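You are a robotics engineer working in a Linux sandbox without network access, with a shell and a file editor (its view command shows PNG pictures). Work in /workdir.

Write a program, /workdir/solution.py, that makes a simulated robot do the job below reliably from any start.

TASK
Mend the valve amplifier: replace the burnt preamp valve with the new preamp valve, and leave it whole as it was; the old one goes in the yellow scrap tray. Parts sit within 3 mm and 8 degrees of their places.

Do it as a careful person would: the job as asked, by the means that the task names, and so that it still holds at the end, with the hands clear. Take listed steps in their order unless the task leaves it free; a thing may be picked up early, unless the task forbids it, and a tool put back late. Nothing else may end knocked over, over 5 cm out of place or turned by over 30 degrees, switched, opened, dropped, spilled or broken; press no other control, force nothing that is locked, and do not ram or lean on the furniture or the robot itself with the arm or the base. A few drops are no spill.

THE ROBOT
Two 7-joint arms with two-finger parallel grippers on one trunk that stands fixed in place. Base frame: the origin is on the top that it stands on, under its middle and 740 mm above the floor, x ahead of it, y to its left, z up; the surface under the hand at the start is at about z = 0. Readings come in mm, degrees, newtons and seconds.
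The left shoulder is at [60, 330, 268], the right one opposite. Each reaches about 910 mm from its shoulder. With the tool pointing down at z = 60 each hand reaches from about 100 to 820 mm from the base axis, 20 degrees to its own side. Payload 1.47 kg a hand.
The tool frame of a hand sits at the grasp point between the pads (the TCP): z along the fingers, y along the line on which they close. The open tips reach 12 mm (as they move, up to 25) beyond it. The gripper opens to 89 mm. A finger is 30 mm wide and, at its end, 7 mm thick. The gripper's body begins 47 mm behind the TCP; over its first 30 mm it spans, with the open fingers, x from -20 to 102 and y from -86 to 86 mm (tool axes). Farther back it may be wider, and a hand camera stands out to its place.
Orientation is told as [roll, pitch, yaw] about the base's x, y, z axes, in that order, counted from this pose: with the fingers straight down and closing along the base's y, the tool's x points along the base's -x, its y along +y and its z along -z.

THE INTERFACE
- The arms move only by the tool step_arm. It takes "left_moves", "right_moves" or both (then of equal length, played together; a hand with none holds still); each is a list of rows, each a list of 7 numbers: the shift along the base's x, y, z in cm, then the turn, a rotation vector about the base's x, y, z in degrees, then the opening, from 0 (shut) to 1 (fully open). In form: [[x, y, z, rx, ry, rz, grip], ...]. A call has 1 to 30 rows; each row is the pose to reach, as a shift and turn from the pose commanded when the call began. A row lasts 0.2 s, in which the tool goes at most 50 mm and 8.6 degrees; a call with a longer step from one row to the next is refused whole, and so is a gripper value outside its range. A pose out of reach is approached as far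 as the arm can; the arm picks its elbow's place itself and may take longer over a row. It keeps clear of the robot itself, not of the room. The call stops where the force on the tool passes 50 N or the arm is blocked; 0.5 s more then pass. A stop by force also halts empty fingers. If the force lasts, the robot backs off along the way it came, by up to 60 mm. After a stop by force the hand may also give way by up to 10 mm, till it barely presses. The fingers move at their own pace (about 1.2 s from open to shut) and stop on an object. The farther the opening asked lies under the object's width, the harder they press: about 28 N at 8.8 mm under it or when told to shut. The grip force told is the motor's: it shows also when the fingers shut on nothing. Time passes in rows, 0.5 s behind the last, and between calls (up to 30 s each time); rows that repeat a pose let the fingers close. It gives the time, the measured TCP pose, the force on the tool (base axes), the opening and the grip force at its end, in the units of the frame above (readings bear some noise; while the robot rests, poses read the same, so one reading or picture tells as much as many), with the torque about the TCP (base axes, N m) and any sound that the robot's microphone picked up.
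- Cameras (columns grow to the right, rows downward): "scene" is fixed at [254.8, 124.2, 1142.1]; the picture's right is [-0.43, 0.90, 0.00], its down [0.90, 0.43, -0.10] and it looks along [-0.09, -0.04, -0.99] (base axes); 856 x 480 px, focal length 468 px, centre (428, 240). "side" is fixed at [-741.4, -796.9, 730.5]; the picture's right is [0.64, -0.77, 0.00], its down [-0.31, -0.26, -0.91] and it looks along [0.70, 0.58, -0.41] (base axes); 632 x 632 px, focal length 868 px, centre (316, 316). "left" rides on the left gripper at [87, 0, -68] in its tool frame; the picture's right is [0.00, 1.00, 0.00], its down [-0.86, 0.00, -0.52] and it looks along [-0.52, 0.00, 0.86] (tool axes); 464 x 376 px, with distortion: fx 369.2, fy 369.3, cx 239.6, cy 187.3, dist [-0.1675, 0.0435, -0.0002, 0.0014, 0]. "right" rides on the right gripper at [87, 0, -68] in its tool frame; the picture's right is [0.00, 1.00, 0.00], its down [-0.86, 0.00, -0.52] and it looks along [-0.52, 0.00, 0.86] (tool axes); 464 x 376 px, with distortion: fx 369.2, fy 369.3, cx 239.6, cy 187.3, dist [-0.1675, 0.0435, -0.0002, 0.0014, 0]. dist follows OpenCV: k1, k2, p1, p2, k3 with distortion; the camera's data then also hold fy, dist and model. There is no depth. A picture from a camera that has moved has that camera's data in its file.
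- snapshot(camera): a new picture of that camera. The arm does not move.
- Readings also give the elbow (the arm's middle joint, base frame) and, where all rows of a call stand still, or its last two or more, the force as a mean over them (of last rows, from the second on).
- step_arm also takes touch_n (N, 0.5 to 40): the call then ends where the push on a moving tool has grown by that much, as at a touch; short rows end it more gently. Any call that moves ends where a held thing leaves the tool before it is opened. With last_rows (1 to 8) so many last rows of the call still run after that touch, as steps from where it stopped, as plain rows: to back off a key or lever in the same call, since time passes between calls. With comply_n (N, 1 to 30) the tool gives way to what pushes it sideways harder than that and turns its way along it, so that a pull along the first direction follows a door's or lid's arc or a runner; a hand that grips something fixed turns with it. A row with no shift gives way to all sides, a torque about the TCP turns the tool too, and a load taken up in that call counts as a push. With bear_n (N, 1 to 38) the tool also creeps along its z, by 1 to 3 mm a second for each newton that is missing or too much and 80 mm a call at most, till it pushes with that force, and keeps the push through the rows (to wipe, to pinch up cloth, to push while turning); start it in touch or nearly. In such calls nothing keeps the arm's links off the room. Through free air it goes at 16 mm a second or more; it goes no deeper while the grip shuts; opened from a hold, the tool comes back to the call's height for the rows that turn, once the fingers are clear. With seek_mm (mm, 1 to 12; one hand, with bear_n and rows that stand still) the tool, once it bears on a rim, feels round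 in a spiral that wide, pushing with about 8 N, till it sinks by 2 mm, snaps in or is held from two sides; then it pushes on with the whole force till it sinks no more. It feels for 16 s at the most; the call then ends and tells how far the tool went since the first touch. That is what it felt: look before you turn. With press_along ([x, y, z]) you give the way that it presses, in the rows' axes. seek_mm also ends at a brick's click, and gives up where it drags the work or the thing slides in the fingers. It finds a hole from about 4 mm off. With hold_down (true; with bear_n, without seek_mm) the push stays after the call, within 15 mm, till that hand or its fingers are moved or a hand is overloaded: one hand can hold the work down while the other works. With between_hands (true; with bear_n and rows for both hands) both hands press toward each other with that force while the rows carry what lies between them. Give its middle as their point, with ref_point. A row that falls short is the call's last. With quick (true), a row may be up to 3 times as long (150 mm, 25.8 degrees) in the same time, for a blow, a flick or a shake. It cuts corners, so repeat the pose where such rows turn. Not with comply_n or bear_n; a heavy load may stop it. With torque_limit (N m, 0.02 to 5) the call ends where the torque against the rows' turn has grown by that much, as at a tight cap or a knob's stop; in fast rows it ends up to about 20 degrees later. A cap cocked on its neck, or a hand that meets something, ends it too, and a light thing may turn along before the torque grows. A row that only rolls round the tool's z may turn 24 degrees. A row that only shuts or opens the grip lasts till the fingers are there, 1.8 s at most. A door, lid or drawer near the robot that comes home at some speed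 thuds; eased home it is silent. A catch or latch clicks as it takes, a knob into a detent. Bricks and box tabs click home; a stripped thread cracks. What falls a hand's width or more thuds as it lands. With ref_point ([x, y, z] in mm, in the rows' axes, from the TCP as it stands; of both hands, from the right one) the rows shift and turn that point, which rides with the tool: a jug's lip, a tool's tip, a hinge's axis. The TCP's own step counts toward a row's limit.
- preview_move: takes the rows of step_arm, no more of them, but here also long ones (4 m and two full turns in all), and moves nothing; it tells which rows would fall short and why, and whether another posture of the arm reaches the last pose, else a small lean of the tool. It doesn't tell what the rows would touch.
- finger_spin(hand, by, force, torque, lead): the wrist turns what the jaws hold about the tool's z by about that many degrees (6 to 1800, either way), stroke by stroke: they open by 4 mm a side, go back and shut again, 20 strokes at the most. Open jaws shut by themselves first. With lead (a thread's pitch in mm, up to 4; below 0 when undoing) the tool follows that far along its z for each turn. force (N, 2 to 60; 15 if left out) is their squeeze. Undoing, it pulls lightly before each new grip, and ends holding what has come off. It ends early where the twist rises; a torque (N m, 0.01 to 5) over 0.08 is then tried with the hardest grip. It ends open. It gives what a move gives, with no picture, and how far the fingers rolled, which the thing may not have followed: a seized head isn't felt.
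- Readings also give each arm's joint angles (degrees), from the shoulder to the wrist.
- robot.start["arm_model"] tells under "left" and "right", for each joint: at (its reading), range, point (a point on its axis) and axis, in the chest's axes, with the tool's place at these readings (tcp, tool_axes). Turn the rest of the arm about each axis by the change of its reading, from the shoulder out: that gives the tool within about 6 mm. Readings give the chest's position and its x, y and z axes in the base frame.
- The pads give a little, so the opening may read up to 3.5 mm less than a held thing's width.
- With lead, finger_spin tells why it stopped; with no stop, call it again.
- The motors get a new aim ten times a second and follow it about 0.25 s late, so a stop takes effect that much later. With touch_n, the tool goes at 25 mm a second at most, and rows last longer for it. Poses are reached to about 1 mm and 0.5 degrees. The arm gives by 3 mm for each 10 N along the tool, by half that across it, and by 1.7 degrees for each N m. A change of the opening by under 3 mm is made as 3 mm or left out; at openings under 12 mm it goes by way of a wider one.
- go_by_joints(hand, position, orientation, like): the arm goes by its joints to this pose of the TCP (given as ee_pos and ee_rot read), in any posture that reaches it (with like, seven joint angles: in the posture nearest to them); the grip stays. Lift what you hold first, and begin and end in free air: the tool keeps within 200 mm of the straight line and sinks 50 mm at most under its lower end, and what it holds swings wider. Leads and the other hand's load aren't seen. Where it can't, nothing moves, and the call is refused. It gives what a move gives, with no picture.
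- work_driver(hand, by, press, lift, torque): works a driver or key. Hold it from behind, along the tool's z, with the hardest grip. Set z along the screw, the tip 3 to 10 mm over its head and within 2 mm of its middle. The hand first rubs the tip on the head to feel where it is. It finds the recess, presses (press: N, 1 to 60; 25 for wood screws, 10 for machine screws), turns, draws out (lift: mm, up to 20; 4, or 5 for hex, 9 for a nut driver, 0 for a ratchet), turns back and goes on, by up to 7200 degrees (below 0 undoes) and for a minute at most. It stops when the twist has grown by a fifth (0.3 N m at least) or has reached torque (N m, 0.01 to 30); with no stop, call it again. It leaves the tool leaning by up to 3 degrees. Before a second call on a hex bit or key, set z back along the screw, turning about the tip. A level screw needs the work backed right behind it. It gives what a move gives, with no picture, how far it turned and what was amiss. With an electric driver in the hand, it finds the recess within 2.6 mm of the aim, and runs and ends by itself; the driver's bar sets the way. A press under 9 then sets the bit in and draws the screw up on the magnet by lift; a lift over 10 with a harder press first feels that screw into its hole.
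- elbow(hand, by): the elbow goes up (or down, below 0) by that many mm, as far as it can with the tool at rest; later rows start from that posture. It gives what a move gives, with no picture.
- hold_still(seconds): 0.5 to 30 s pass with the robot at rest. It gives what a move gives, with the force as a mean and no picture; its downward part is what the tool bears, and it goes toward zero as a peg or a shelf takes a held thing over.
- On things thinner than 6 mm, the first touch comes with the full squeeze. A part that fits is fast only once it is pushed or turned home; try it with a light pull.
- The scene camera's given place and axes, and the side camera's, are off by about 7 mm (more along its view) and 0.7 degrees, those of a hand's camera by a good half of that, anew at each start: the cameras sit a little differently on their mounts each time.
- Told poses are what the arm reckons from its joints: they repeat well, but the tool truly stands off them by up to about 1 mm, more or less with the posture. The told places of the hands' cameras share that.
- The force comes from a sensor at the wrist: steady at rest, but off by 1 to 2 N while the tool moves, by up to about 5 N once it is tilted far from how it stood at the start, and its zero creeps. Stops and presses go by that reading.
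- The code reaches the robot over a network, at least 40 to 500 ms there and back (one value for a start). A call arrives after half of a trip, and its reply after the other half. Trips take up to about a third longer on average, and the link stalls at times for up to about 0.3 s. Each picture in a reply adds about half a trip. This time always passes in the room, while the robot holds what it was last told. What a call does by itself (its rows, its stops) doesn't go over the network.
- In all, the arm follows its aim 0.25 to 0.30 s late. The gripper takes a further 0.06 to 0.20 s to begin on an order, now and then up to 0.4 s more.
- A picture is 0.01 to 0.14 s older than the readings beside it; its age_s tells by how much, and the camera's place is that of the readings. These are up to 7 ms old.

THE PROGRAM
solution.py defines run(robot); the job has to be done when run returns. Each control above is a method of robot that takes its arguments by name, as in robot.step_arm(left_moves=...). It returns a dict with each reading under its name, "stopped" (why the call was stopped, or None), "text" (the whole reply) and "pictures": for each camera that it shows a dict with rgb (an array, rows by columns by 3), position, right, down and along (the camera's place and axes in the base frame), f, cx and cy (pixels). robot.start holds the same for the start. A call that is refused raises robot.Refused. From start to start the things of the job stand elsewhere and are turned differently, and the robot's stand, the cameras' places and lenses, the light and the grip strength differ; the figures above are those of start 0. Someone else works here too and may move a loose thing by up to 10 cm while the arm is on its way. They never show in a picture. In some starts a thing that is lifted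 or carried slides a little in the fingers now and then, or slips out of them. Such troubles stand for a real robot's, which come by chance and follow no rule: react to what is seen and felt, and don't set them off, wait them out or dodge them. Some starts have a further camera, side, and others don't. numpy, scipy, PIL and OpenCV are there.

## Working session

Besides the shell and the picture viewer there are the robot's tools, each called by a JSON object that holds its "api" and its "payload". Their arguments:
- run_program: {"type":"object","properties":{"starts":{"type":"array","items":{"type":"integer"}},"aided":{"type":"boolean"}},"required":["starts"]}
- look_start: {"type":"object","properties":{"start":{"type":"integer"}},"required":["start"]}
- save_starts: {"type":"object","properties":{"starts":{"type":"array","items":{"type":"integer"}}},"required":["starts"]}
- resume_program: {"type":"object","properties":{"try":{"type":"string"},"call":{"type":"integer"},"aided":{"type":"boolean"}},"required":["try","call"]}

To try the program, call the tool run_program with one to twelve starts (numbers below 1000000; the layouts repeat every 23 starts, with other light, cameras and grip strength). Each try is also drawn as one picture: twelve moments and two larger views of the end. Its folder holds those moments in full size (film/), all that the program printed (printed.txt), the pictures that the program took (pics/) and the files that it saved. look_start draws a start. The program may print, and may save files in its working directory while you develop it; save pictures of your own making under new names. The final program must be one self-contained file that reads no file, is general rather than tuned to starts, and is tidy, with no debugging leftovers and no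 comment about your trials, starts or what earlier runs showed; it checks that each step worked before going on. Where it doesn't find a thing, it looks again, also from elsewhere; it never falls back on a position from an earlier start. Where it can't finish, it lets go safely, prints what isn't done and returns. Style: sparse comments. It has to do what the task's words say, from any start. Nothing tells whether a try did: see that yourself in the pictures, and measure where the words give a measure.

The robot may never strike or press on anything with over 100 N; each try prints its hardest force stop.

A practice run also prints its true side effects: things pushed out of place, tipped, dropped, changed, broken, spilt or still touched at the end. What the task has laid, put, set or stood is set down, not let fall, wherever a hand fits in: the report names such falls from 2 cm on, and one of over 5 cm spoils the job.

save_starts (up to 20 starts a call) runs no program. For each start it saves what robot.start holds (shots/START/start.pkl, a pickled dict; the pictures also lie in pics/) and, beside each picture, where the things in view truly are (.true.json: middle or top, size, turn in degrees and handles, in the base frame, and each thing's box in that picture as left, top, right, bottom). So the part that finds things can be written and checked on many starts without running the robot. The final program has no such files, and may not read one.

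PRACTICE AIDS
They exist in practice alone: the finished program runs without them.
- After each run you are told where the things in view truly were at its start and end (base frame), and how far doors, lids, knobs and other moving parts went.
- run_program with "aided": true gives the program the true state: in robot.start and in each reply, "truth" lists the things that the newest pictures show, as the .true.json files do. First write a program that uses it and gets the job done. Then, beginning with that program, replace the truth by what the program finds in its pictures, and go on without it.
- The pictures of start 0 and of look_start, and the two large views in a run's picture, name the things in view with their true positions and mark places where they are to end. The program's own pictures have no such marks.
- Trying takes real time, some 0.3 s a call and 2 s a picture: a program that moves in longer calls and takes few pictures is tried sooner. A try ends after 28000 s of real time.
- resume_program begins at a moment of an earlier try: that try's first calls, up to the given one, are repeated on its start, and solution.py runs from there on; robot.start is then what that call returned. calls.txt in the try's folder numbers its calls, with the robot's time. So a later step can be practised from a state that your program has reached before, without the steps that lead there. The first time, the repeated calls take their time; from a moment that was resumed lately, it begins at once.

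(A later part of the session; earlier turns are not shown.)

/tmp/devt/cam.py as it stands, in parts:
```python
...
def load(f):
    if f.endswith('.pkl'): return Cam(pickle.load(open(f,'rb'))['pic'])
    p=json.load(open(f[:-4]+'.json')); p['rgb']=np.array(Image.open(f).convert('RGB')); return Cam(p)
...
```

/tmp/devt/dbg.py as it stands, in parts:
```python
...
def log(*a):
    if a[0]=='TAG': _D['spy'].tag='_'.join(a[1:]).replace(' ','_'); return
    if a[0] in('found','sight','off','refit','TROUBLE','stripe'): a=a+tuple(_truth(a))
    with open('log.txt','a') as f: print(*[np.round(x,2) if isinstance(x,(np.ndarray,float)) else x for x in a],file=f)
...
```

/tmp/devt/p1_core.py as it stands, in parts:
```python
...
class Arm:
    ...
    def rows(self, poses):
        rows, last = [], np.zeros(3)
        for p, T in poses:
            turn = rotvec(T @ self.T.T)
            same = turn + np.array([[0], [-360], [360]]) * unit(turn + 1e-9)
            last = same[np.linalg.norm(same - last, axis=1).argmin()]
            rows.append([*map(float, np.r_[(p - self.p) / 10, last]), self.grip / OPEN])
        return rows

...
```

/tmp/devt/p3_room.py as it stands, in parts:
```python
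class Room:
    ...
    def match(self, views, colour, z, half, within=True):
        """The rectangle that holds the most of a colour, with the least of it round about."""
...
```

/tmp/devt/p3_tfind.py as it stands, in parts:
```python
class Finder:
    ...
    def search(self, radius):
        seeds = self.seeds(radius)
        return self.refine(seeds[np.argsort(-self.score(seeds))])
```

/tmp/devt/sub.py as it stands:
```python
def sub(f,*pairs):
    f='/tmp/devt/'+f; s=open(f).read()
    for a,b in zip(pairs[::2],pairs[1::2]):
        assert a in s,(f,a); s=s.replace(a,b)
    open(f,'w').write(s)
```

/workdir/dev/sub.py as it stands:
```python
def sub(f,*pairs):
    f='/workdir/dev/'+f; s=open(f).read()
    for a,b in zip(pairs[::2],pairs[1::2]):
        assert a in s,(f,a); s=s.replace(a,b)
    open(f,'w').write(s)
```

```bash
cd /workdir/runs; python3 - <<'E'
import glob,re,pickle
for d in sorted(glob.glob('03[2-5]_*')):
    L=[l for l in open(d+'/log.txt') if re.match(r'\d+ (step|elbo|go_b) l',l)]
    J=[list(map(int,re.search(r' J \[([^]]*)\]',l).group(1).split(','))) for l in L]
    m=max(abs(j[2]) for j in J); n=sum(abs(j[2])>60 for j in J)
    if m>55:
        i=[abs(j[2])>55 for j in J].index(True)
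        print(d,m,n,'| before',J[i-1],L[i-1].split(' F ')[0][12:],'->',J[i],L[i].split(' F ')[0][12:])
s=pickle.load(open(sorted(glob.glob('/workdir/shots/*/start.pkl'))[0],'rb'))
print(s['arm_model']['left']['range'])
E
sed -n 157,200p 035_start249/log.txt | cut -c1-170
```

```text
032_start213 68 3 | before [116, -49, -29, 143, -22, 83, 9] 48.2 [134.4, 70.1, 276.0] [-0.2, -0.2, 90.1] -> [36, -95, -63, 153, -68, 106, -78] 53.2 [254.9, 530.9, 141.6] [-0.1, 0.1, 90.0]
032_start214 75 8 | before [109, -35, -25, 137, -15, 76, 1] 45.6 [134.8, 20.7, 276.1] [-0.2, -0.1, 90.4] -> [48, -96, -63, 153, -68, 107, -65] 51.2 [290.8, 489.5, 142.6] [-0.2, -0.1, 90.4]
032_start215 68 3 | before [111, -36, -27, 137, -16, 76, 2] 45.5 [135.2, 19.4, 276.5] [0.0, 0.1, 90.0] -> [49, -95, -63, 153, -68, 106, -65] 50.6 [294.3, 482.3, 142.4] [0.0, 0.0, 89.7]
032_start216 68 7 | before [110, -35, -27, 137, -15, 75, 2] 40.5 [135.3, 19.4, 275.8] [0.0, 0.1, 90.5] -> [48, -96, -63, 153, -68, 107, -65] 45.6 [291.6, 488.6, 141.6] [0.0, 0.1, 90.5]
032_start217 68 3 | before [114, -49, -28, 143, -21, 82, 7] 45.7 [135.8, 70.0, 275.6] [0.0, -0.2, 90.5] -> [37, -97, -63, 153, -68, 107, -77] 50.8 [255.2, 530.4, 141.9] [-0.2, 0.2, 89.8]
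032_start218 68 3 | before [111, -36, -27, 137, -16, 76, 2] 41.2 [135.3, 21.1, 276.2] [-0.1, -0.1, 90.3] -> [49, -96, -63, 153, -68, 107, -65] 46.1 [293.7, 484.1, 142.0] [0.0, -0.1, 90.0]
032_start219 68 6 | before [110, -36, -27, 137, -16, 76, 2] 39.3 [135.6, 20.5, 276.4] [0.0, 0.0, 90.1] -> [47, -96, -63, 153, -68, 107, -67] 44.4 [287.7, 492.4, 141.6] [0.1, 0.1, 90.1]
032_start220 67 3 | before [115, -50, -29, 143, -22, 83, 8] 40.3 [134.8, 70.5, 276.3] [0.0, -0.1, 89.8] -> [37, -96, -63, 153, -68, 107, -77] 44.8 [255.0, 530.4, 142.5] [0.0, 0.0, 89.8]
032_start221 68 3 | before [111, -36, -27, 137, -16, 76, 2] 39.3 [135.7, 20.3, 275.9] [0.0, -0.1, 90.3] -> [48, -96, -63, 153, -68, 107, -65] 44.1 [291.2, 489.5, 142.6] [0.1, -0.1, 90.3]
032_start222 67 3 | before [111, -36, -27, 137, -16, 76, 2] 38.1 [134.3, 20.4, 276.5] [-0.1, -0.1, 90.0] -> [49, -98, -63, 153, -69, 109, -65] 43.0 [291.0, 489.2, 141.8] [0.0, -0.1, 90.0]
032_start223 68 3 | before [110, -35, -27, 137, -15, 76, 2] 40.7 [135.3, 20.5, 276.2] [0.1, -0.1, 90.7] -> [48, -97, -63, 153, -68, 108, -66] 45.7 [288.3, 492.1, 141.7] [0.1, -0.1, 90.7]
032_start224 68 6 | before [112, -36, -27, 137, -16, 76, 3] 49.6 [134.5, 19.9, 275.8] [-0.2, 0.2, 90.3] -> [48, -96, -63, 153, -68, 108, -66] 55.1 [290.4, 488.7, 141.7] [0.2, -0.1, 89.7]
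033_start225 70 11 | before [111, -36, -27, 137, -16, 76, 2] 36.9 [134.9, 20.3, 275.9] [0.0, 0.0, 90.3] -> [47, -96, -63, 153, -68, 107, -66] 41.5 [288.1, 491.9, 142.5] [0.0, 0.0, 90.3]
033_start226 68 3 | before [112, -36, -28, 137, -16, 76, 3] 38.9 [134.1, 21.0, 276.0] [-0.1, 0.0, 90.0] -> [49, -97, -63, 153, -68, 108, -65] 43.5 [293.5, 483.3, 141.9] [-0.1, 0.1, 89.9]
033_start227 68 3 | before [115, -49, -29, 143, -22, 83, 8] 44.5 [134.5, 70.3, 275.7] [-0.1, -0.1, 89.9] -> [37, -96, -63, 153, -68, 107, -77] 49.3 [255.2, 530.9, 142.0] [0.0, 0.0, 90.2]
033_start228 68 3 | before [110, -35, -27, 137, -16, 76, 2] 39.8 [134.9, 20.2, 276.1] [-0.1, -0.1, 90.2] -> [49, -95, -63, 153, -68, 106, -65] 44.6 [294.1, 482.9, 141.7] [-0.1, 0.0, 90.1]
033_start229 68 7 | before [111, -36, -27, 137, -16, 76, 2] 41.5 [135.5, 21.1, 276.2] [0.0, -0.2, 90.3] -> [49, -97, -63, 153, -68, 108, -65] 46.6 [290.6, 489.3, 142.2] [0.0, 0.0, 90.3]
033_start230 95 12 | before [111, -36, -27, 137, -16, 76, 2] 36.9 [135.7, 20.7, 276.0] [0.0, 0.0, 90.3] -> [46, -95, -63, 153, -68, 106, -67] 41.7 [287.4, 491.3, 140.6] [0.0, 0.0, 90.3]
033_start231 68 3 | before [107, -34, -24, 137, -14, 75, 0] 45.8 [135.3, 20.0, 276.0] [0.0, -0.1, 90.5] -> [47, -95, -63, 153, -68, 106, -66] 50.9 [288.1, 491.3, 141.7] [0.0, -0.1, 90.5]
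033_start232 68 3 | before [115, -49, -29, 143, -22, 83, 8] 38.0 [134.6, 69.8, 275.8] [-0.3, -0.1, 90.1] -> [38, -98, -62, 153, -68, 109, -76] 42.4 [254.5, 530.3, 142.4] [0.0, 0.0, 90.0]
033_start233 68 3 | before [114, -49, -28, 143, -21, 82, 7] 40.4 [135.7, 69.8, 276.3] [-0.1, 0.0, 89.9] -> [38, -96, -63, 153, -68, 107, -76] 44.7 [257.7, 526.9, 142.3] [0.1, -0.1, 89.9]
033_start234 68 3 | before [106, -46, -23, 143, -17, 81, 2] 71.6 [135.2, 70.4, 276.2] [0.1, -0.2, 90.3] -> [38, -97, -63, 153, -68, 108, -76] 76.0 [255.2, 529.7, 141.6] [0.2, 0.1, 90.3]
033_start235 60 0 | before [23, -54, -55, 157, -46, 68, -86] 97.5 [290.2, 488.4, 141.5] [0.1, 0.1, 90.2] -> [23, -51, -60, 159, -49, 63, -86] 100.3 [290.5, 488.6, 116.6] [0.2, 0.0, 90.2]
033_start236 68 5 | before [115, -49, -29, 143, -21, 83, 8] 41.9 [135.0, 69.6, 276.8] [-0.1, 0.0, 90.1] -> [38, -98, -63, 153, -68, 109, -76] 46.6 [255.0, 530.4, 142.0] [0.1, 0.2, 90.5]
034_start235 68 6 | before [111, -36, -27, 137, -16, 76, 2] 41.7 [135.1, 20.7, 276.7] [0.2, -0.1, 90.2] -> [48, -96, -63, 153, -68, 107, -65] 46.5 [291.3, 488.4, 141.4] [-0.1, 0.2, 90.3]
034_start237 77 8 | before [112, -36, -28, 137, -17, 76, 3] 43.2 [135.1, 20.6, 276.3] [0.0, -0.2, 90.0] -> [48, -96, -63, 153, -68, 107, -66] 48.4 [290.6, 489.4, 142.1] [-0.1, 0.1, 90.5]
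034_start238 68 7 | before [111, -36, -27, 137, -16, 76, 2] 48.0 [135.6, 20.7, 276.4] [-0.1, -0.1, 90.2] -> [48, -97, -63, 153, -68, 108, -66] 53.3 [290.0, 488.3, 141.3] [-0.1, 0.2, 90.2]
034_start239 68 3 | before [112, -35, -28, 137, -16, 76, 2] 43.4 [134.4, 19.3, 275.2] [-0.1, -0.2, 89.9] -> [49, -95, -63, 153, -68, 106, -65] 48.3 [293.3, 482.6, 141.5] [0.0, 0.0, 90.1]
034_start240 68 5 | before [115, -50, -29, 143, -22, 83, 8] 46.9 [134.8, 69.7, 276.4] [0.1, 0.0, 89.7] -> [37, -96, -63, 153, -68, 108, -77] 51.8 [254.2, 531.2, 142.2] [0.1, 0.1, 89.7]
034_start241 68 5 | before [109, -35, -25, 137, -15, 75, 1] 44.5 [134.9, 19.8, 276.1] [0.0, -0.1, 90.0] -> [48, -95, -63, 153, -68, 106, -66] 49.7 [290.6, 489.4, 142.1] [0.0, -0.1, 90.0]
034_start242 68 3 | before [109, -35, -25, 137, -15, 76, 1] 51.5 [135.5, 20.1, 276.3] [-0.2, -0.1, 90.1] -> [50, -97, -63, 153, -68, 108, -64] 57.0 [293.7, 483.4, 141.3] [-0.1, 0.1, 90.1]
034_start243 68 3 | before [115, -49, -29, 143, -22, 83, 7] 43.4 [134.8, 70.7, 275.9] [-0.1, -0.2, 89.6] -> [38, -98, -63, 153, -69, 109, -77] 47.9 [254.7, 529.7, 141.8] [0.0, 0.1, 89.7]
034_start244 67 3 | before [93, -32, -13, 137, -7, 74, -5] 72.6 [134.7, 21.3, 276.4] [-0.2, 0.1, 90.4] -> [48, -96, -63, 153, -68, 107, -66] 77.5 [290.7, 489.1, 142.2] [-0.1, 0.0, 89.8]
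034_start245 68 6 | before [108, -35, -25, 137, -15, 75, 1] 40.2 [134.4, 20.2, 276.3] [-0.1, 0.0, 90.5] -> [50, -97, -63, 153, -68, 108, -64] 45.0 [293.8, 483.0, 142.0] [0.0, 0.0, 89.8]
034_start246 68 3 | before [111, -36, -27, 137, -16, 76, 2] 40.0 [135.6, 20.2, 276.1] [-0.1, -0.1, 90.1] -> [48, -96, -63, 153, -68, 107, -66] 44.6 [290.7, 489.1, 142.3] [-0.2, -0.1, 90.0]
034_start258 68 7 | before [111, -36, -27, 137, -16, 76, 2] 40.5 [134.7, 19.7, 275.6] [-0.2, -0.2, 90.1] -> [49, -97, -63, 153, -68, 108, -65] 45.3 [290.5, 488.2, 142.1] [0.1, 0.1, 90.4]
035_start247 68 3 | before [110, -36, -27, 137, -16, 76, 2] 50.8 [135.5, 20.8, 276.1] [-0.1, 0.0, 90.0] -> [49, -95, -63, 153, -68, 106, -65] 56.1 [293.7, 483.5, 142.3] [-0.1, 0.1, 90.0]
035_start248 68 4 | before [109, -35, -26, 137, -15, 75, 1] 41.0 [135.0, 19.9, 276.1] [0.1, 0.0, 90.0] -> [50, -98, -62, 153, -69, 109, -64] 45.8 [293.9, 483.0, 142.4] [0.1, -0.1, 90.0]
035_start249 167 65 | before [112, -36, -28, 137, -16, 76, 3] 48.2 [135.2, 20.5, 275.7] [-0.1, 0.0, 90.2] -> [49, -96, -63, 153, -68, 107, -64] 53.5 [293.9, 483.0, 142.2] [-0.1, -0.1, 90.2]
035_start250 71 4 | before [116, -50, -29, 143, -22, 83, 9] 45.2 [134.2, 71.0, 276.5] [-0.1, -0.1, 90.2] -> [36, -95, -63, 153, -68, 106, -77] 50.0 [254.6, 530.5, 141.8] [0.0, -0.1, 90.1]
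035_start251 68 3 | before [109, -35, -26, 137, -15, 76, 1] 48.1 [134.5, 20.9, 276.3] [-0.1, -0.1, 90.0] -> [48, -96, -63, 153, -68, 107, -66] 53.3 [290.6, 489.2, 142.1] [0.0, 0.0, 90.0]
035_start252 68 3 | before [111, -36, -27, 137, -16, 76, 2] 40.5 [135.1, 20.6, 276.5] [0.0, 0.0, 90.2] -> [46, -95, -63, 153, -68, 106, -67] 45.6 [287.5, 492.0, 142.1] [0.0, 0.1, 90.2]
035_start253 68 3 | before [110, -36, -27, 137, -16, 76, 2] 47.2 [135.1, 20.7, 276.0] [-0.1, 0.1, 90.2] -> [48, -98, -63, 153, -68, 109, -66] 52.4 [287.7, 491.4, 142.3] [0.0, 0.1, 90.2]
035_start254 68 3 | before [110, -35, -26, 137, -15, 76, 2] 42.7 [134.7, 20.2, 276.0] [0.1, 0.0, 89.9] -> [49, -95, -63, 153, -68, 106, -65] 47.8 [294.1, 483.2, 140.6] [-0.1, 0.1, 90.0]
035_start255 68 5 | before [114, -49, -28, 143, -21, 83, 7] 44.1 [134.9, 70.2, 275.8] [-0.1, -0.1, 89.9] -> [38, -97, -63, 153, -68, 108, -77] 49.0 [255.7, 531.0, 142.4] [-0.1, 0.1, 90.0]
035_start256 69 8 | before [115, -49, -29, 143, -22, 83, 8] 44.8 [135.0, 70.5, 276.7] [-0.1, -0.1, 90.0] -> [38, -98, -63, 153, -69, 109, -76] 49.6 [254.9, 530.3, 141.4] [-0.1, -0.1, 90.1]
035_start257 68 3 | before [113, -49, -28, 143, -21, 82, 7] 40.6 [135.3, 70.2, 275.9] [-0.1, -0.1, 90.0] -> [37, -96, -63, 153, -68, 107, -77] 45.1 [254.3, 530.1, 141.0] [0.0, -0.1, 90.0]
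035_start259 68 3 | before [117, -50, -30, 143, -23, 83, 9] 40.1 [134.7, 70.2, 275.9] [-0.1, -0.2, 89.9] -> [37, -96, -63, 153, -68, 107, -77] 44.6 [254.7, 530.9, 142.4] [0.0, 0.0, 90.0]
[[-175.0, 175.0], [-116.0, 118.0], [-175.0, 175.0], [-3.0, 181.0], [-175.0, 175.0], [-95.0, 178.0], [-175.0, 175.0]]
157 elbo l t 300.2 [305.6, -181.8, 141.4] [0.0, -0.1, -150.1] F [0.1, -0.2, 0.2] M [0.03, 0.02, -0.01] w 50.4 J [-103, -24, 165, 100, 7, 56, 89] {'by': 120} ['left hand o
159 step l t 304.1 [303.6, -216.5, 141.5] [0.0, -0.2, 120.0] F [-0.2, -0.1, 0.1] M [0.01, -0.03, 0.01] w 50.4 J [-91, -32, 151, 91, 17, 61, -4]  
160 snap new_valve_near
161 elbo l t 306.1 [303.7, -216.2, 141.5] [-0.1, -0.1, 120.1] F [0.3, 0.1, 0.1] M [-0.03, 0.04, 0.01] w 50.4 J [-101, -30, 164, 91, 9, 59, 0] {'by': 120} ['left hand out 
163 step l t 310.1 [270.0, -213.2, 140.1] [-0.1, 0.1, 29.8] F [0.4, -0.2, 0.1] M [0.02, 0.05, 0.02] w 50.4 J [-86, -29, 150, 96, 16, 58, -91]  
164 snap new_valve_near
found [ 289.37 -197.07    0.    -12.56    0.  ] 1.2 | T [288.0, -197.0, 27.0] -160.0 0
stripe [0.71 0.02 0.01 0.  ] 148 | T [288.0, -197.0, 27.0] -160.0 0
165 step l t 317.4 [270.0, -213.3, 140.1] [-0.1, 0.1, 29.9] F [0.1, -0.5, 0.1] M [0.07, 0.01, 0.01] w 38.4 J [-86, -29, 150, 96, 16, 58, -91]  
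166 elbo l t 318.8 [269.7, -213.4, 140.6] [-0.1, 0.0, 29.9] F [0.6, 0.0, 0.0] M [0.01, 0.07, -0.01] w 38.4 J [-100, -26, 167, 96, 6, 57, -85] {'by': 120} ['left hand out 
168 step l t 322.3 [288.4, -197.1, 91.0] [0.0, 0.0, -43.7] F [-0.1, 0.1, 0.2] M [-0.02, -0.02, 0.01] w 38.4 J [-93, -30, 157, 101, 14, 51, -166]  
grasp 15.36 39 [ 289.37 -197.07   48.  ] [  0.     0.   -43.57]
169 snap new_valve_over
sight [ 0.06  0.82 -0.  ] 0.11 | T [288.0, -197.0, 27.0] -160.0 0
170 step l t 324.2 [290.0, -196.9, 89.5] [0.0, 0.0, -43.6] F [0.1, 0.0, 0.0] M [0.0, 0.02, 0.0] w 38.4 J [-93, -31, 157, 101, 15, 50, -166]  
171 step l t 327.1 [289.3, -197.4, 48.0] [0.0, 0.1, -43.6] F [0.2, -0.1, 0.4] M [0.01, 0.01, 0.0] w 38.4 J [-95, -35, 159, 102, 16, 45, -167] {'touch_n': 4} 
172 step l t 328.8 [289.3, -197.4, 48.1] [0.0, 0.0, -43.6] F [0.0, -0.1, 0.4] M [0.01, -0.03, 0.0] w 21.1 J [-95, -35, 159, 102, 16, 45, -167]  
173 snap new_valve_grip
stripe [0.83] 350 | T [289.0, -196.0, 27.0] -160.0 1
refit new valve 1 [ 0.82  0.    0.    0.   -0.   -0.43] 0.79 | T [289.0, -196.0, 27.0] -160.0 1
174 step l t 332.0 [289.0, -197.6, 74.3] [0.0, 0.0, -43.6] F [0.2, 0.0, 0.1] M [0.0, 0.02, 0.0] w 21.1 J [-94, -32, 158, 101, 15, 48, -166]  
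175 elbo l t 333.2 [289.1, -197.4, 73.6] [0.0, 0.0, -43.6] F [0.2, 0.0, 0.1] M [0.0, 0.02, 0.0] w 21.1 J [-94, -32, 158, 101, 15, 48, -166] {'by': 120} ['left hand out of
177 step l t 338.2 [135.8, 76.5, 151.8] [0.1, 0.0, 24.6] F [0.3, 0.0, 0.3] M [-0.02, 0.04, 0.01] w 21.1 J [-79, 41, 152, 161, -20, 58, -64]  
178 snap socket
refit socket 1 [-0.46 -0.26 -0.    0.    0.   -0.  ] 1.0 | T [134.0, 76.0, 131.0] -92.0 1
stripe [0.65] 0 | T [134.0, 76.0, 131.0] -92.0 1
refit new valve 1 [ 0.    0.    0.38 -0.    0.    0.36] 0.77 | T [134.0, 76.0, 131.0] -92.0 1
refit new valve 1 [ 0.    0.    0.45  0.   -0.    0.6 ] 0.77 | T [134.0, 76.0, 131.0] -92.0 1
refit new valve 1 [ 0.    0.    0.48  0.   -0.    0.58] 0.77 | T [134.0, 76.0, 131.0] -92.0 1
179 step l t 340.9 [135.7, 76.0, 126.7] [0.2, 0.0, 25.1] F [-0.1, 0.0, 0.1] M [-0.01, -0.01, 0.01] w 21.1 J [-80, 37, 151, 164, -21, 52, -64]  
180 step l t 342.8 [136.2, 76.4, 116.6] [0.2, 0.0, 25.1] F [0.6, 0.3, 0.5] M [0.04, -0.05, 0.01] w 21.1 J [-80, 36, 150, 165, -22, 49, -64] {'touch_n': 4} ["stopped in ro
181 step l t 345.7 [136.2, 76.3, 109.2] [0.5, 0.0, 25.1] F [-1.1, 7.1, 14.2] M [0.24, 0.14, 0.01] w 21.1 J [-79, 34, 149, 165, -22, 48, -64] {'bear_n': 16} ['heard: snap'
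182 step l t 347.0 [136.2, 76.5, 109.3] [0.3, 0.0, 25.1] F [-0.3, 1.9, 3.5] M [0.07, 0.09, 0.01] w 21.1 J [-79, 34, 149, 165, -23, 47, -64]  
183 step l t 348.5 [135.4, 75.8, 108.1] [-0.2, -0.1, 25.1] F [0.3, 0.0, 0.3] M [0.0, 0.04, 0.0] w 34.8 J [-79, 34, 149, 165, -23, 47, -64]  
184 step l t 350.4 [135.8, 76.4, 152.2] [-0.2, -0.1, 25.1] F [0.4, -0.1, 0.1] M [0.02, 0.05, 0.01] w 34.8 J [-79, 41, 152, 161, -21, 57, -64]  
185 snap new_valve_home
186 step l t 352.8 [135.4, 76.3, 152.4] [-0.1, -0.1, 0.1] F [0.1, 0.0, 0.0] M [-0.02, 0.01, -0.01] w 34.8 J [-74, 43, 147, 161, -25, 59, -85]  
187 snap new_valve_home
stripe [0.83] 0 | T [135.0, 76.0, 89.0] -91.0 0
refit new valve 1 [-0.   -0.    1.22 -0.    0.   -0.66] 0.96 | T [135.0, 76.0, 89.0] -91.0 0
off [-0.   -0.    1.22] -0.66 0.96 | T [135.0, 76.0, 89.0] -91.0 0
188 step l t 356.3 [135.4, 76.4, 152.3] [-0.1, -0.2, 0.2] F [0.2, 0.2, -0.1] M [-0.03, 0.03, 0.0] w 43.7 J [-74, 43, 147, 161, -25, 59, -85]  
189 elbo l t 357.7 [135.4, 76.2, 152.3] [0.0, -0.2, 0.2] F [0.0, -0.1, 0.0] M [-0.01, -0.02, 0.0] w 43.7 J [-88, 39, 162, 162, -13, 56, -95] {'by': 120} ['left hand out o
191 step l t 360.9 [254.9, 236.6, 92.6] [0.1, -0.1, 30.2] F [0.2, 0.0, 0.4] M [-0.01, 0.03, 0.01] w 43.7 J [-124, 50, 141, 174, -36, 54, -98]  
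```

```bash
cd /workdir/dev; mkdir -p old/e; cp p*.py old/e/; python3 - <<'E'
from sub import sub
sub('p1_core.py',"np.r_[(p - self.p) / 10, last]","np.r_[(p - self.p) / 10, last.clip(-399, 399)]")
E
grep -n "clip(-399" p1_core.py; pgrep -af train2; for f in /tmp/train_?.txt; do echo $f; tail -n 30 $f | cut -c1-200; done
```

```text
160:            rows.append([*map(float, np.r_[(p - self.p) / 10, last.clip(-399, 399)]), self.grip / OPEN])
10786 sh -c python3 train2.py v 3 > /tmp/train_v.txt 2>&1; python3 train2.py s 2 > /tmp/train_s.txt 2>&1; python3 train2.py o 2 > /tmp/train_o.txt 2>&1
/tmp/train_s.txt
13_23s far   t90 3 2 1.3s BAD true -4.7 best -2.3 rival -3.7 err 6.4 ang 28 [353. 286.   0.  85.  90.]
13_23s near  t90 3 3 1.2s BAD true -3.0 best -2.2 rival -3.4 err 5.4 ang 15 [345. 280.   0.  98.  90.]
13_5s far   t90 3 3 1.9s OK  true 0.1 best 0.1 rival -0.4 err 1.5 ang 1 
19_60s125 far   t90 3 3 3.3s OK  true 0.3 best 0.5 rival 0.3 err 0.8 ang 5 
19_61s138 far   t90 3 3 1.5s OK  true 0.1 best 0.1 rival -0.7 err 1.3 ang 2 
19_61s138 near AWAY rival -0.3 [299. -14.   0. 229.  90.]
19_61s138 far165 t90 3 3 1.4s OK  true -0.2 best -0.2 rival -1.3 err 2.0 ang 1 
19_64s80 near AWAY rival -1.7 [ 254. -133.    0.   -6.   90.]
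19_65s86 near  t90 3 3 1.3s OK  true -0.0 best -0.1 rival -2.0 err 1.0 ang 3 
19_65s123 far   t90 3 3 1.4s OK  true 0.2 best 0.3 rival 0.9 err 0.7 ang 1 
19_65s123 near AWAY rival 1.5 [ 126. -218.   12.  132.   90.]
19_66s194 far   t90 3 3 2.0s OK  true -0.3 best 0.1 rival 0.0 err 3.1 ang 2 
19_66s194 near  t90 3 3 1.7s OK  true 1.3 best 1.4 rival 1.1 err 2.9 ang 2 
19_67s116 far   t90 3 3 1.7s OK  true -0.5 best -0.5 rival -2.3 err 2.3 ang 0 
19_67s116 near136 t90 3 3 2.0s OK  true -0.2 best -0.2 rival -1.0 err 1.6 ang 1 
27_78s139 far   t90 3 3 1.5s OK  true -0.3 best -0.3 rival -1.5 err 0.6 ang 1 
30_1s48 far AWAY rival -3.4 [135.  75.  60.  -2.   0.]
30_1s48 far58 t0 3 0 2.6s OK  true -24.5 best -1.3 rival -2.9 err 3.9 ang 0 
30_1s48 far76 AWAY rival -1.3 [ 87.  -1.   0. 302.  54.]
30_1s48 far96 AWAY rival -2.9 [233. -59.  60. 252.  67.]
30_1s48 far105 t0 3 0 1.6s OK  true -24.5 best -1.2 rival -2.6 err 3.7 ang 0 
30_1s48 far123 AWAY rival -1.2 [ 84.  -3.   0. 290.  49.]
30_1s48 far143 AWAY rival -2.9 [234. -60.  60. 253.  66.]
30_1s48 far152 t0 3 0 2.4s OK  true -24.5 best -1.1 rival -2.9 err 3.7 ang 0 
30_1s48 far170 AWAY rival -0.8 [ 85.  -3.   0. 290.  50.]
30_3s241 far   t90 3 3 1.8s OK  true -1.1 best -1.1 rival -1.9 err 0.7 ang 2 
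31_207s50 near  t90 3 3 1.9s BAD true 0.2 best 1.1 rival 1.1 err 1.4 ang 179 [268. 242.   0. 235.  90.]
31_207s50 far74 t90 3 3 2.8s OK  true 0.6 best 0.6 rival 0.0 err 1.9 ang 1 
s up 22 {'tint': -0.4, 'dark_side': -1.0, 'sharp_side': 1.9, 'dark_head': -3.1, 'sharp_head': 0.9, 'dark_neck': -3.7, 'sharp_neck': 1.3, 'hole': 5.9, 'streak': -0.6, 'bias': -11.4}
s lying 51 {'busy_cap': -2.1, 'busy_body': 0.6, 'busy_ground': -3.0, 'tint': -2.0, 'cap': 1.3, 'core': -1.9, 'dark_side': -5.7, 'sharp_side': 1.6, 'dark_head': 0.3, 'sharp_head': -3.4, 'sharp_foot': 4
/tmp/train_v.txt
```

```bash
cd /workdir/dev; cat cagesets.py; cat mont.py | head -20; python3 mont.py /tmp/m.png 3 1.0 ../runs/035_start250/v189_cage_far.png ../runs/035_start250/v192_cage_far.png ../runs/035_start250/v195_cage_far.png $(ls ../runs/031_start202/v*cage_far.png | sed -n 4,6p)
```

```text
from cases import *
globals().update({k:v for k,v in g.items() if k!='log'})
def cage_sets(first=1,runs='0[23]*'):
    for d in sorted(x.split('/')[-1] for x in glob.glob('/workdir/runs/'+runs)):
        f=f'/workdir/runs/{d}/pics.pkl'
        if not os.path.exists(f): continue
        P=pickle.load(open(f,'rb'))
        if not P[0]['truth'] or not any(p['tag']=='cage_far' for p in P): continue
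        groups=[]; last=None
        for p in P:
            if p['tag'] in('cage_far','cage_near'):
                if last==p['tag'] and len(groups[-1])<3: groups[-1].append(p)
                else: groups.append([p])
            last=p['tag']
        S=None; seen=[]
        for ps in groups:
            T=[t for p in ps for t in p['truth'] if t['name']=='valve cage']
            if not T: continue
            key=(T[0]['centre'],ps[0]['tag'])
            if seen.count(key)>=first: continue
            seen.append(key)
            S=S or shots(d); o=offline(d)
            yield d,ps[0]['tag'],T[0],[mkview(p,o['mount'],o['grey']) for p in S if p['n'] in [q['n'] for q in ps]]
if __name__=='__main__':
    ims=[]
    for d,tag,t,V in cage_sets():
        print(d,tag,t['centre'],t['yaw'],t['tilt'],len(V))
        if t['tilt']>10 and len(ims)<24:
            v=V[len(ims)//2%3]; level=np.median(v.light[v.mask('grey')])
            dark=cv2.morphologyEx(v.light,cv2.MORPH_OPEN,np.ones((7,7)))-level
            cue=np.clip(-dark/.5-1,-1,1)*(np.linalg.norm(v.hue,axis=-1)<.25)
            im=np.uint8(np.dstack([cue*127+128]*3)*v.clear[...,None]); im[v.mask('wood')]=(255,160,0)
            ims+=[np.uint8(np.clip(v.rgb*1.3,0,255)),im]
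    mont(ims,'/tmp/m1.png',6,.5)
import sys
from PIL import Image, ImageDraw
def mont(files,out,cols,scale=1.0,labels=None,crop=None):
    ims=[Image.open(f).convert('RGB') if isinstance(f,str) else Image.fromarray(f) for f in files]
    if crop: ims=[i.crop(crop) for i in ims]
    ims=[i.resize((int(i.width*scale),int(i.height*scale)),Image.LANCZOS) for i in ims]
    w=max(i.width for i in ims);h=max(i.height for i in ims)
    rows=(len(ims)+cols-1)//cols
    M=Image.new('RGB',(w*cols,h*rows))
    for k,i in enumerate(ims):
        M.paste(i,((k%cols)*w,(k//cols)*h))
        ImageDraw.Draw(M).text(((k%cols)*w+3,(k//cols)*h+3),str(labels[k]) if labels else (files[k][-28:] if isinstance(files[k],str) else str(k)),fill=(255,255,0))
    M.save(out)
if __name__=='__main__':
    mont(sys.argv[4:],sys.argv[1],int(sys.argv[2]),float(sys.argv[3]))
```

View /tmp/m.png

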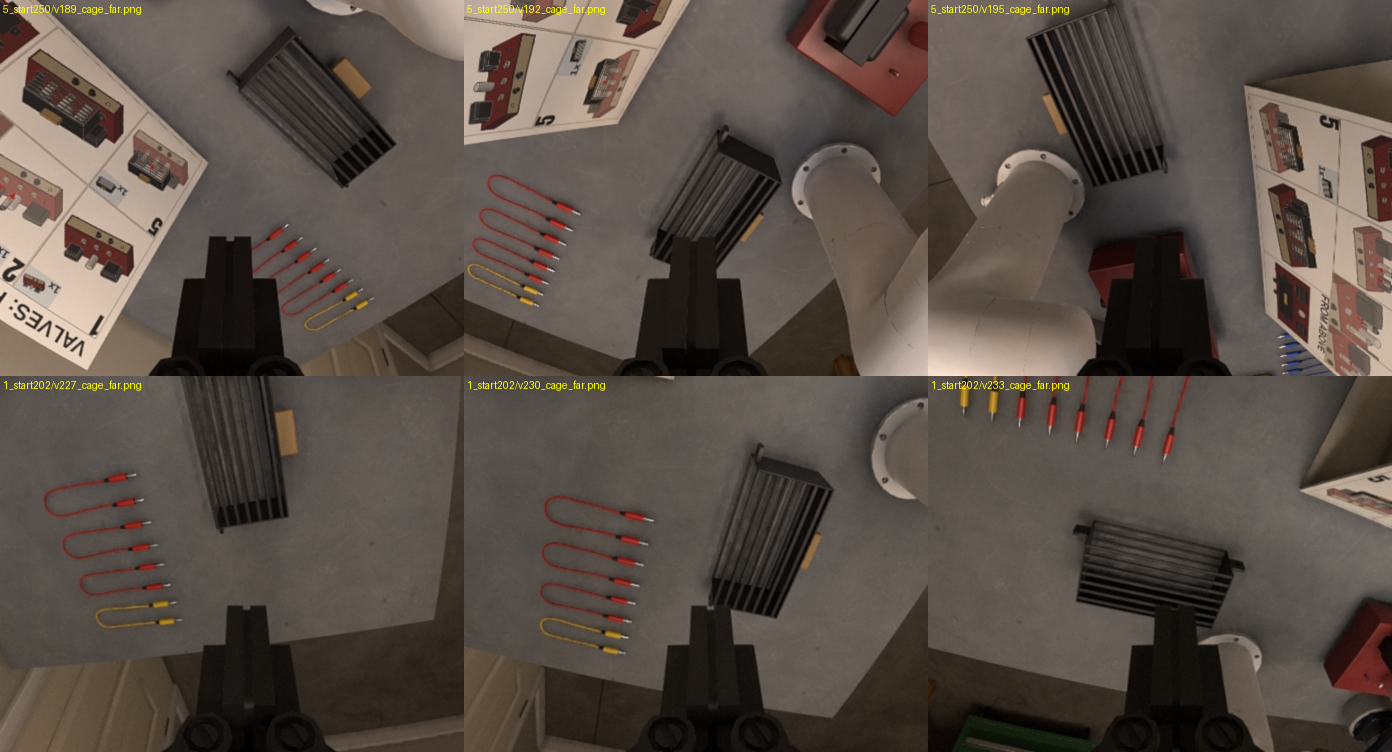

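```bash
cd /workdir/dev; cat cases.py | head -60; OMP_NUM_THREADS=1 timeout 500 python3 cagesets.py
```

```text
import sys,pickle,os; sys.path.insert(0,'/workdir/dev')
from ds import *
import types
g=lib('p1_core','p1_looks','p2_view','p3_room','p3_sparts','p3_tfind','p4_job','p5_steps'); g['log']=lambda *a:None
N={'v':'new preamp valve','d':'new preamp valve','s':'valve shield','o':'burnt preamp valve'}
START=pickle.load(open('/workdir/shots/0/start.pkl','rb'))
def offline(d):
    """mount, grey, room things for a run"""
    f=f'/tmp/cache_{d}.pkl'
    if os.path.exists(f): return pickle.load(open(f,'rb'))
    S=[p for p in shots(d) if p['tag']=='survey']
    job=g['Job'](types.SimpleNamespace(start=START))
    job.shots=[(p['pic'],np.array(p['pos'],float),g['camera_axes'](p['pic'])@TOLD[1].T) for p in S]; job.told=TOLD
    pictures=[s[0] for s in job.shots]; job.mount=g['measure_mount'](pictures,TOLD); job.grey=np.median([g['light_and_hue'](p['rgb'])[1] for p in pictures],(0,1,2))
    far=job.map_table(); near=[mkview(p,job.mount,job.grey) for p in shots(d,['cage_round','cage'])[:3]]
    try: job.align(far,near); job.map_table()
    except g['Trouble'] as e: print(d,'no align',len(near))
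    out=dict(mount=job.mount,grey=job.grey,things={k:v.astype(np.float16) for k,v in job.room.things.items()},bare=job.room.bare)
    pickle.dump(out,open(f,'wb')); return out
def mkview(p,mount,grey):
    q=p['pic']; T=np.array([q[k] for k in('right','down','along')]).T@TOLD[1].T
    v=g['View'](q,np.array(p['pos'],float),T,mount,p['w'],grey); v.info=p; return v
def load(d,tags):
    o=offline(d); return [mkview(p,o['mount'],o['grey']) for p in shots(d,tags)]
def room_of(d,cage=True):
    o=offline(d); r=g['Room'](); r.things={k:v.astype(float) for k,v in o['things'].items()}; r.bare=o['bare']
    r.put('x' if cage else 'cage'); return r
RUNS=[d.split('/')[-1] for d in sorted(glob.glob('/workdir/runs/01[0-4]_*'))]
def cases(runs=RUNS):
    for d in runs:
        P=pickle.load(open(f'/workdir/runs/{d}/pics.pkl','rb'))
        for k in 'vsod':
            T=[t for p in P if p['tag'] in(k+'far',k+'near') for t in p['truth'] if t['name']==N[k]]
            if T: yield d,k,T[-1]
020_start5 cage_far [287.0, 492.0, 55.0] -90.0 0 3
023_start26 cage_far [175.0, 509.0, 55.0] -75.0 0 3
024_start27 cage_far [135.0, 70.0, 116.0] -90.0 0 3
024_start27 cage_far [269.0, 519.0, 55.0] -91.0 0 3
024_start28 cage_far [288.0, 492.0, 55.0] -90.0 0 3
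025_start42 cage_far [288.0, 485.0, 55.0] -90.0 0 3
025_start42 cage_far [262.0, 405.0, 55.0] -90.0 0 3
026_start46 cage_far [135.0, 20.0, 116.0] -90.0 0 3
026_start53 cage_far [288.0, 492.0, 55.0] -90.0 0 3
026_start54 cage_far [258.0, 390.0, 55.0] -90.0 0 3
027_start82 cage_far [254.0, 531.0, 55.0] -90.0 0 3
028_start84 cage_far [288.0, 493.0, 55.0] -89.0 0 3
028_start89 cage_far [254.0, 531.0, 55.0] -90.0 0 3
029_start0 cage_far [20.0, 207.0, 46.0] -173.0 141 3
029_start1 cage_far [44.0, 183.0, 55.0] -157.0 180 3
029_start2 cage_far [212.0, 122.0, 115.0] -89.0 1 3
029_start3 cage_far [144.0, 85.0, 115.0] -89.0 0 3
029_start4 cage_far [308.0, 232.0, 33.0] -88.0 90 3
029_start6 cage_far [166.0, 151.0, 139.0] -89.0 44 3
029_start7 cage_far [200.0, 210.0, 110.0] -91.0 36 3
029_start8 cage_far [164.0, 204.0, 107.0] -93.0 48 3
029_start8 cage_far [162.0, 205.0, 106.0] -95.0 50 3
029_start8 cage_far [161.0, 205.0, 106.0] -96.0 51 3
029_start8 cage_far [161.0, 206.0, 106.0] -97.0 51 3
029_start8 cage_far [160.0, 206.0, 106.0] -98.0 52 3
029_start8 cage_far [159.0, 206.0, 105.0] -99.0 53 3
029_start8 cage_far [98.0, 213.0, 47.0] -172.0 142 3
030_start0 cage_far [233.0, 309.0, 55.0] -89.0 0 3
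030_start0 cage_far [229.0, 309.0, 55.0] -89.0 0 3
030_start3 cage_far [218.0, 543.0, 33.0] -99.0 90 3
030_start8 cage_far [267.0, 408.0, 55.0] -89.0 0 3
031_start200 cage_far [135.0, 20.0, 116.0] -90.0 0 3
031_start200 cage_far [259.0, 383.0, 55.0] -90.0 0 3
031_start202 cage_far [290.0, 489.0, 55.0] -90.0 0 3
031_start202 cage_far [201.0, 487.0, 33.0] -89.0 90 3
031_start203 cage_far [135.0, 20.0, 115.0] -90.0 0 3
031_start203 cage_far [291.0, 489.0, 55.0] -90.0 0 3
031_start205 cage_far [291.0, 490.0, 55.0] -90.0 0 3
031_start209 cage_far [255.0, 532.0, 55.0] -90.0 0 3
031_start210 cage_far [256.0, 531.0, 55.0] -90.0 0 3
032_start220 cage_far [256.0, 531.0, 55.0] -90.0 0 3
032_start222 cage_far [291.0, 489.0, 55.0] -90.0 0 3
033_start230 cage_far [288.0, 491.0, 55.0] -90.0 0 3
033_start233 cage_far [258.0, 527.0, 55.0] -90.0 0 3
033_start233 cage_far [259.0, 533.0, 55.0] -89.0 0 3
033_start234 cage_far [135.0, 70.0, 116.0] -90.0 0 3
033_start235 cage_far [135.0, 20.0, 115.0] -90.0 0 3
034_start244 cage_far [135.0, 20.0, 116.0] -90.0 0 3
034_start244 cage_far [291.0, 488.0, 55.0] -90.0 0 3
034_start258 cage_far [281.0, 452.0, 55.0] -90.0 0 3
035_start250 cage_far [255.0, 531.0, 55.0] -90.0 0 3
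035_start250 cage_far [187.0, 436.0, 33.0] -88.0 90 3
```

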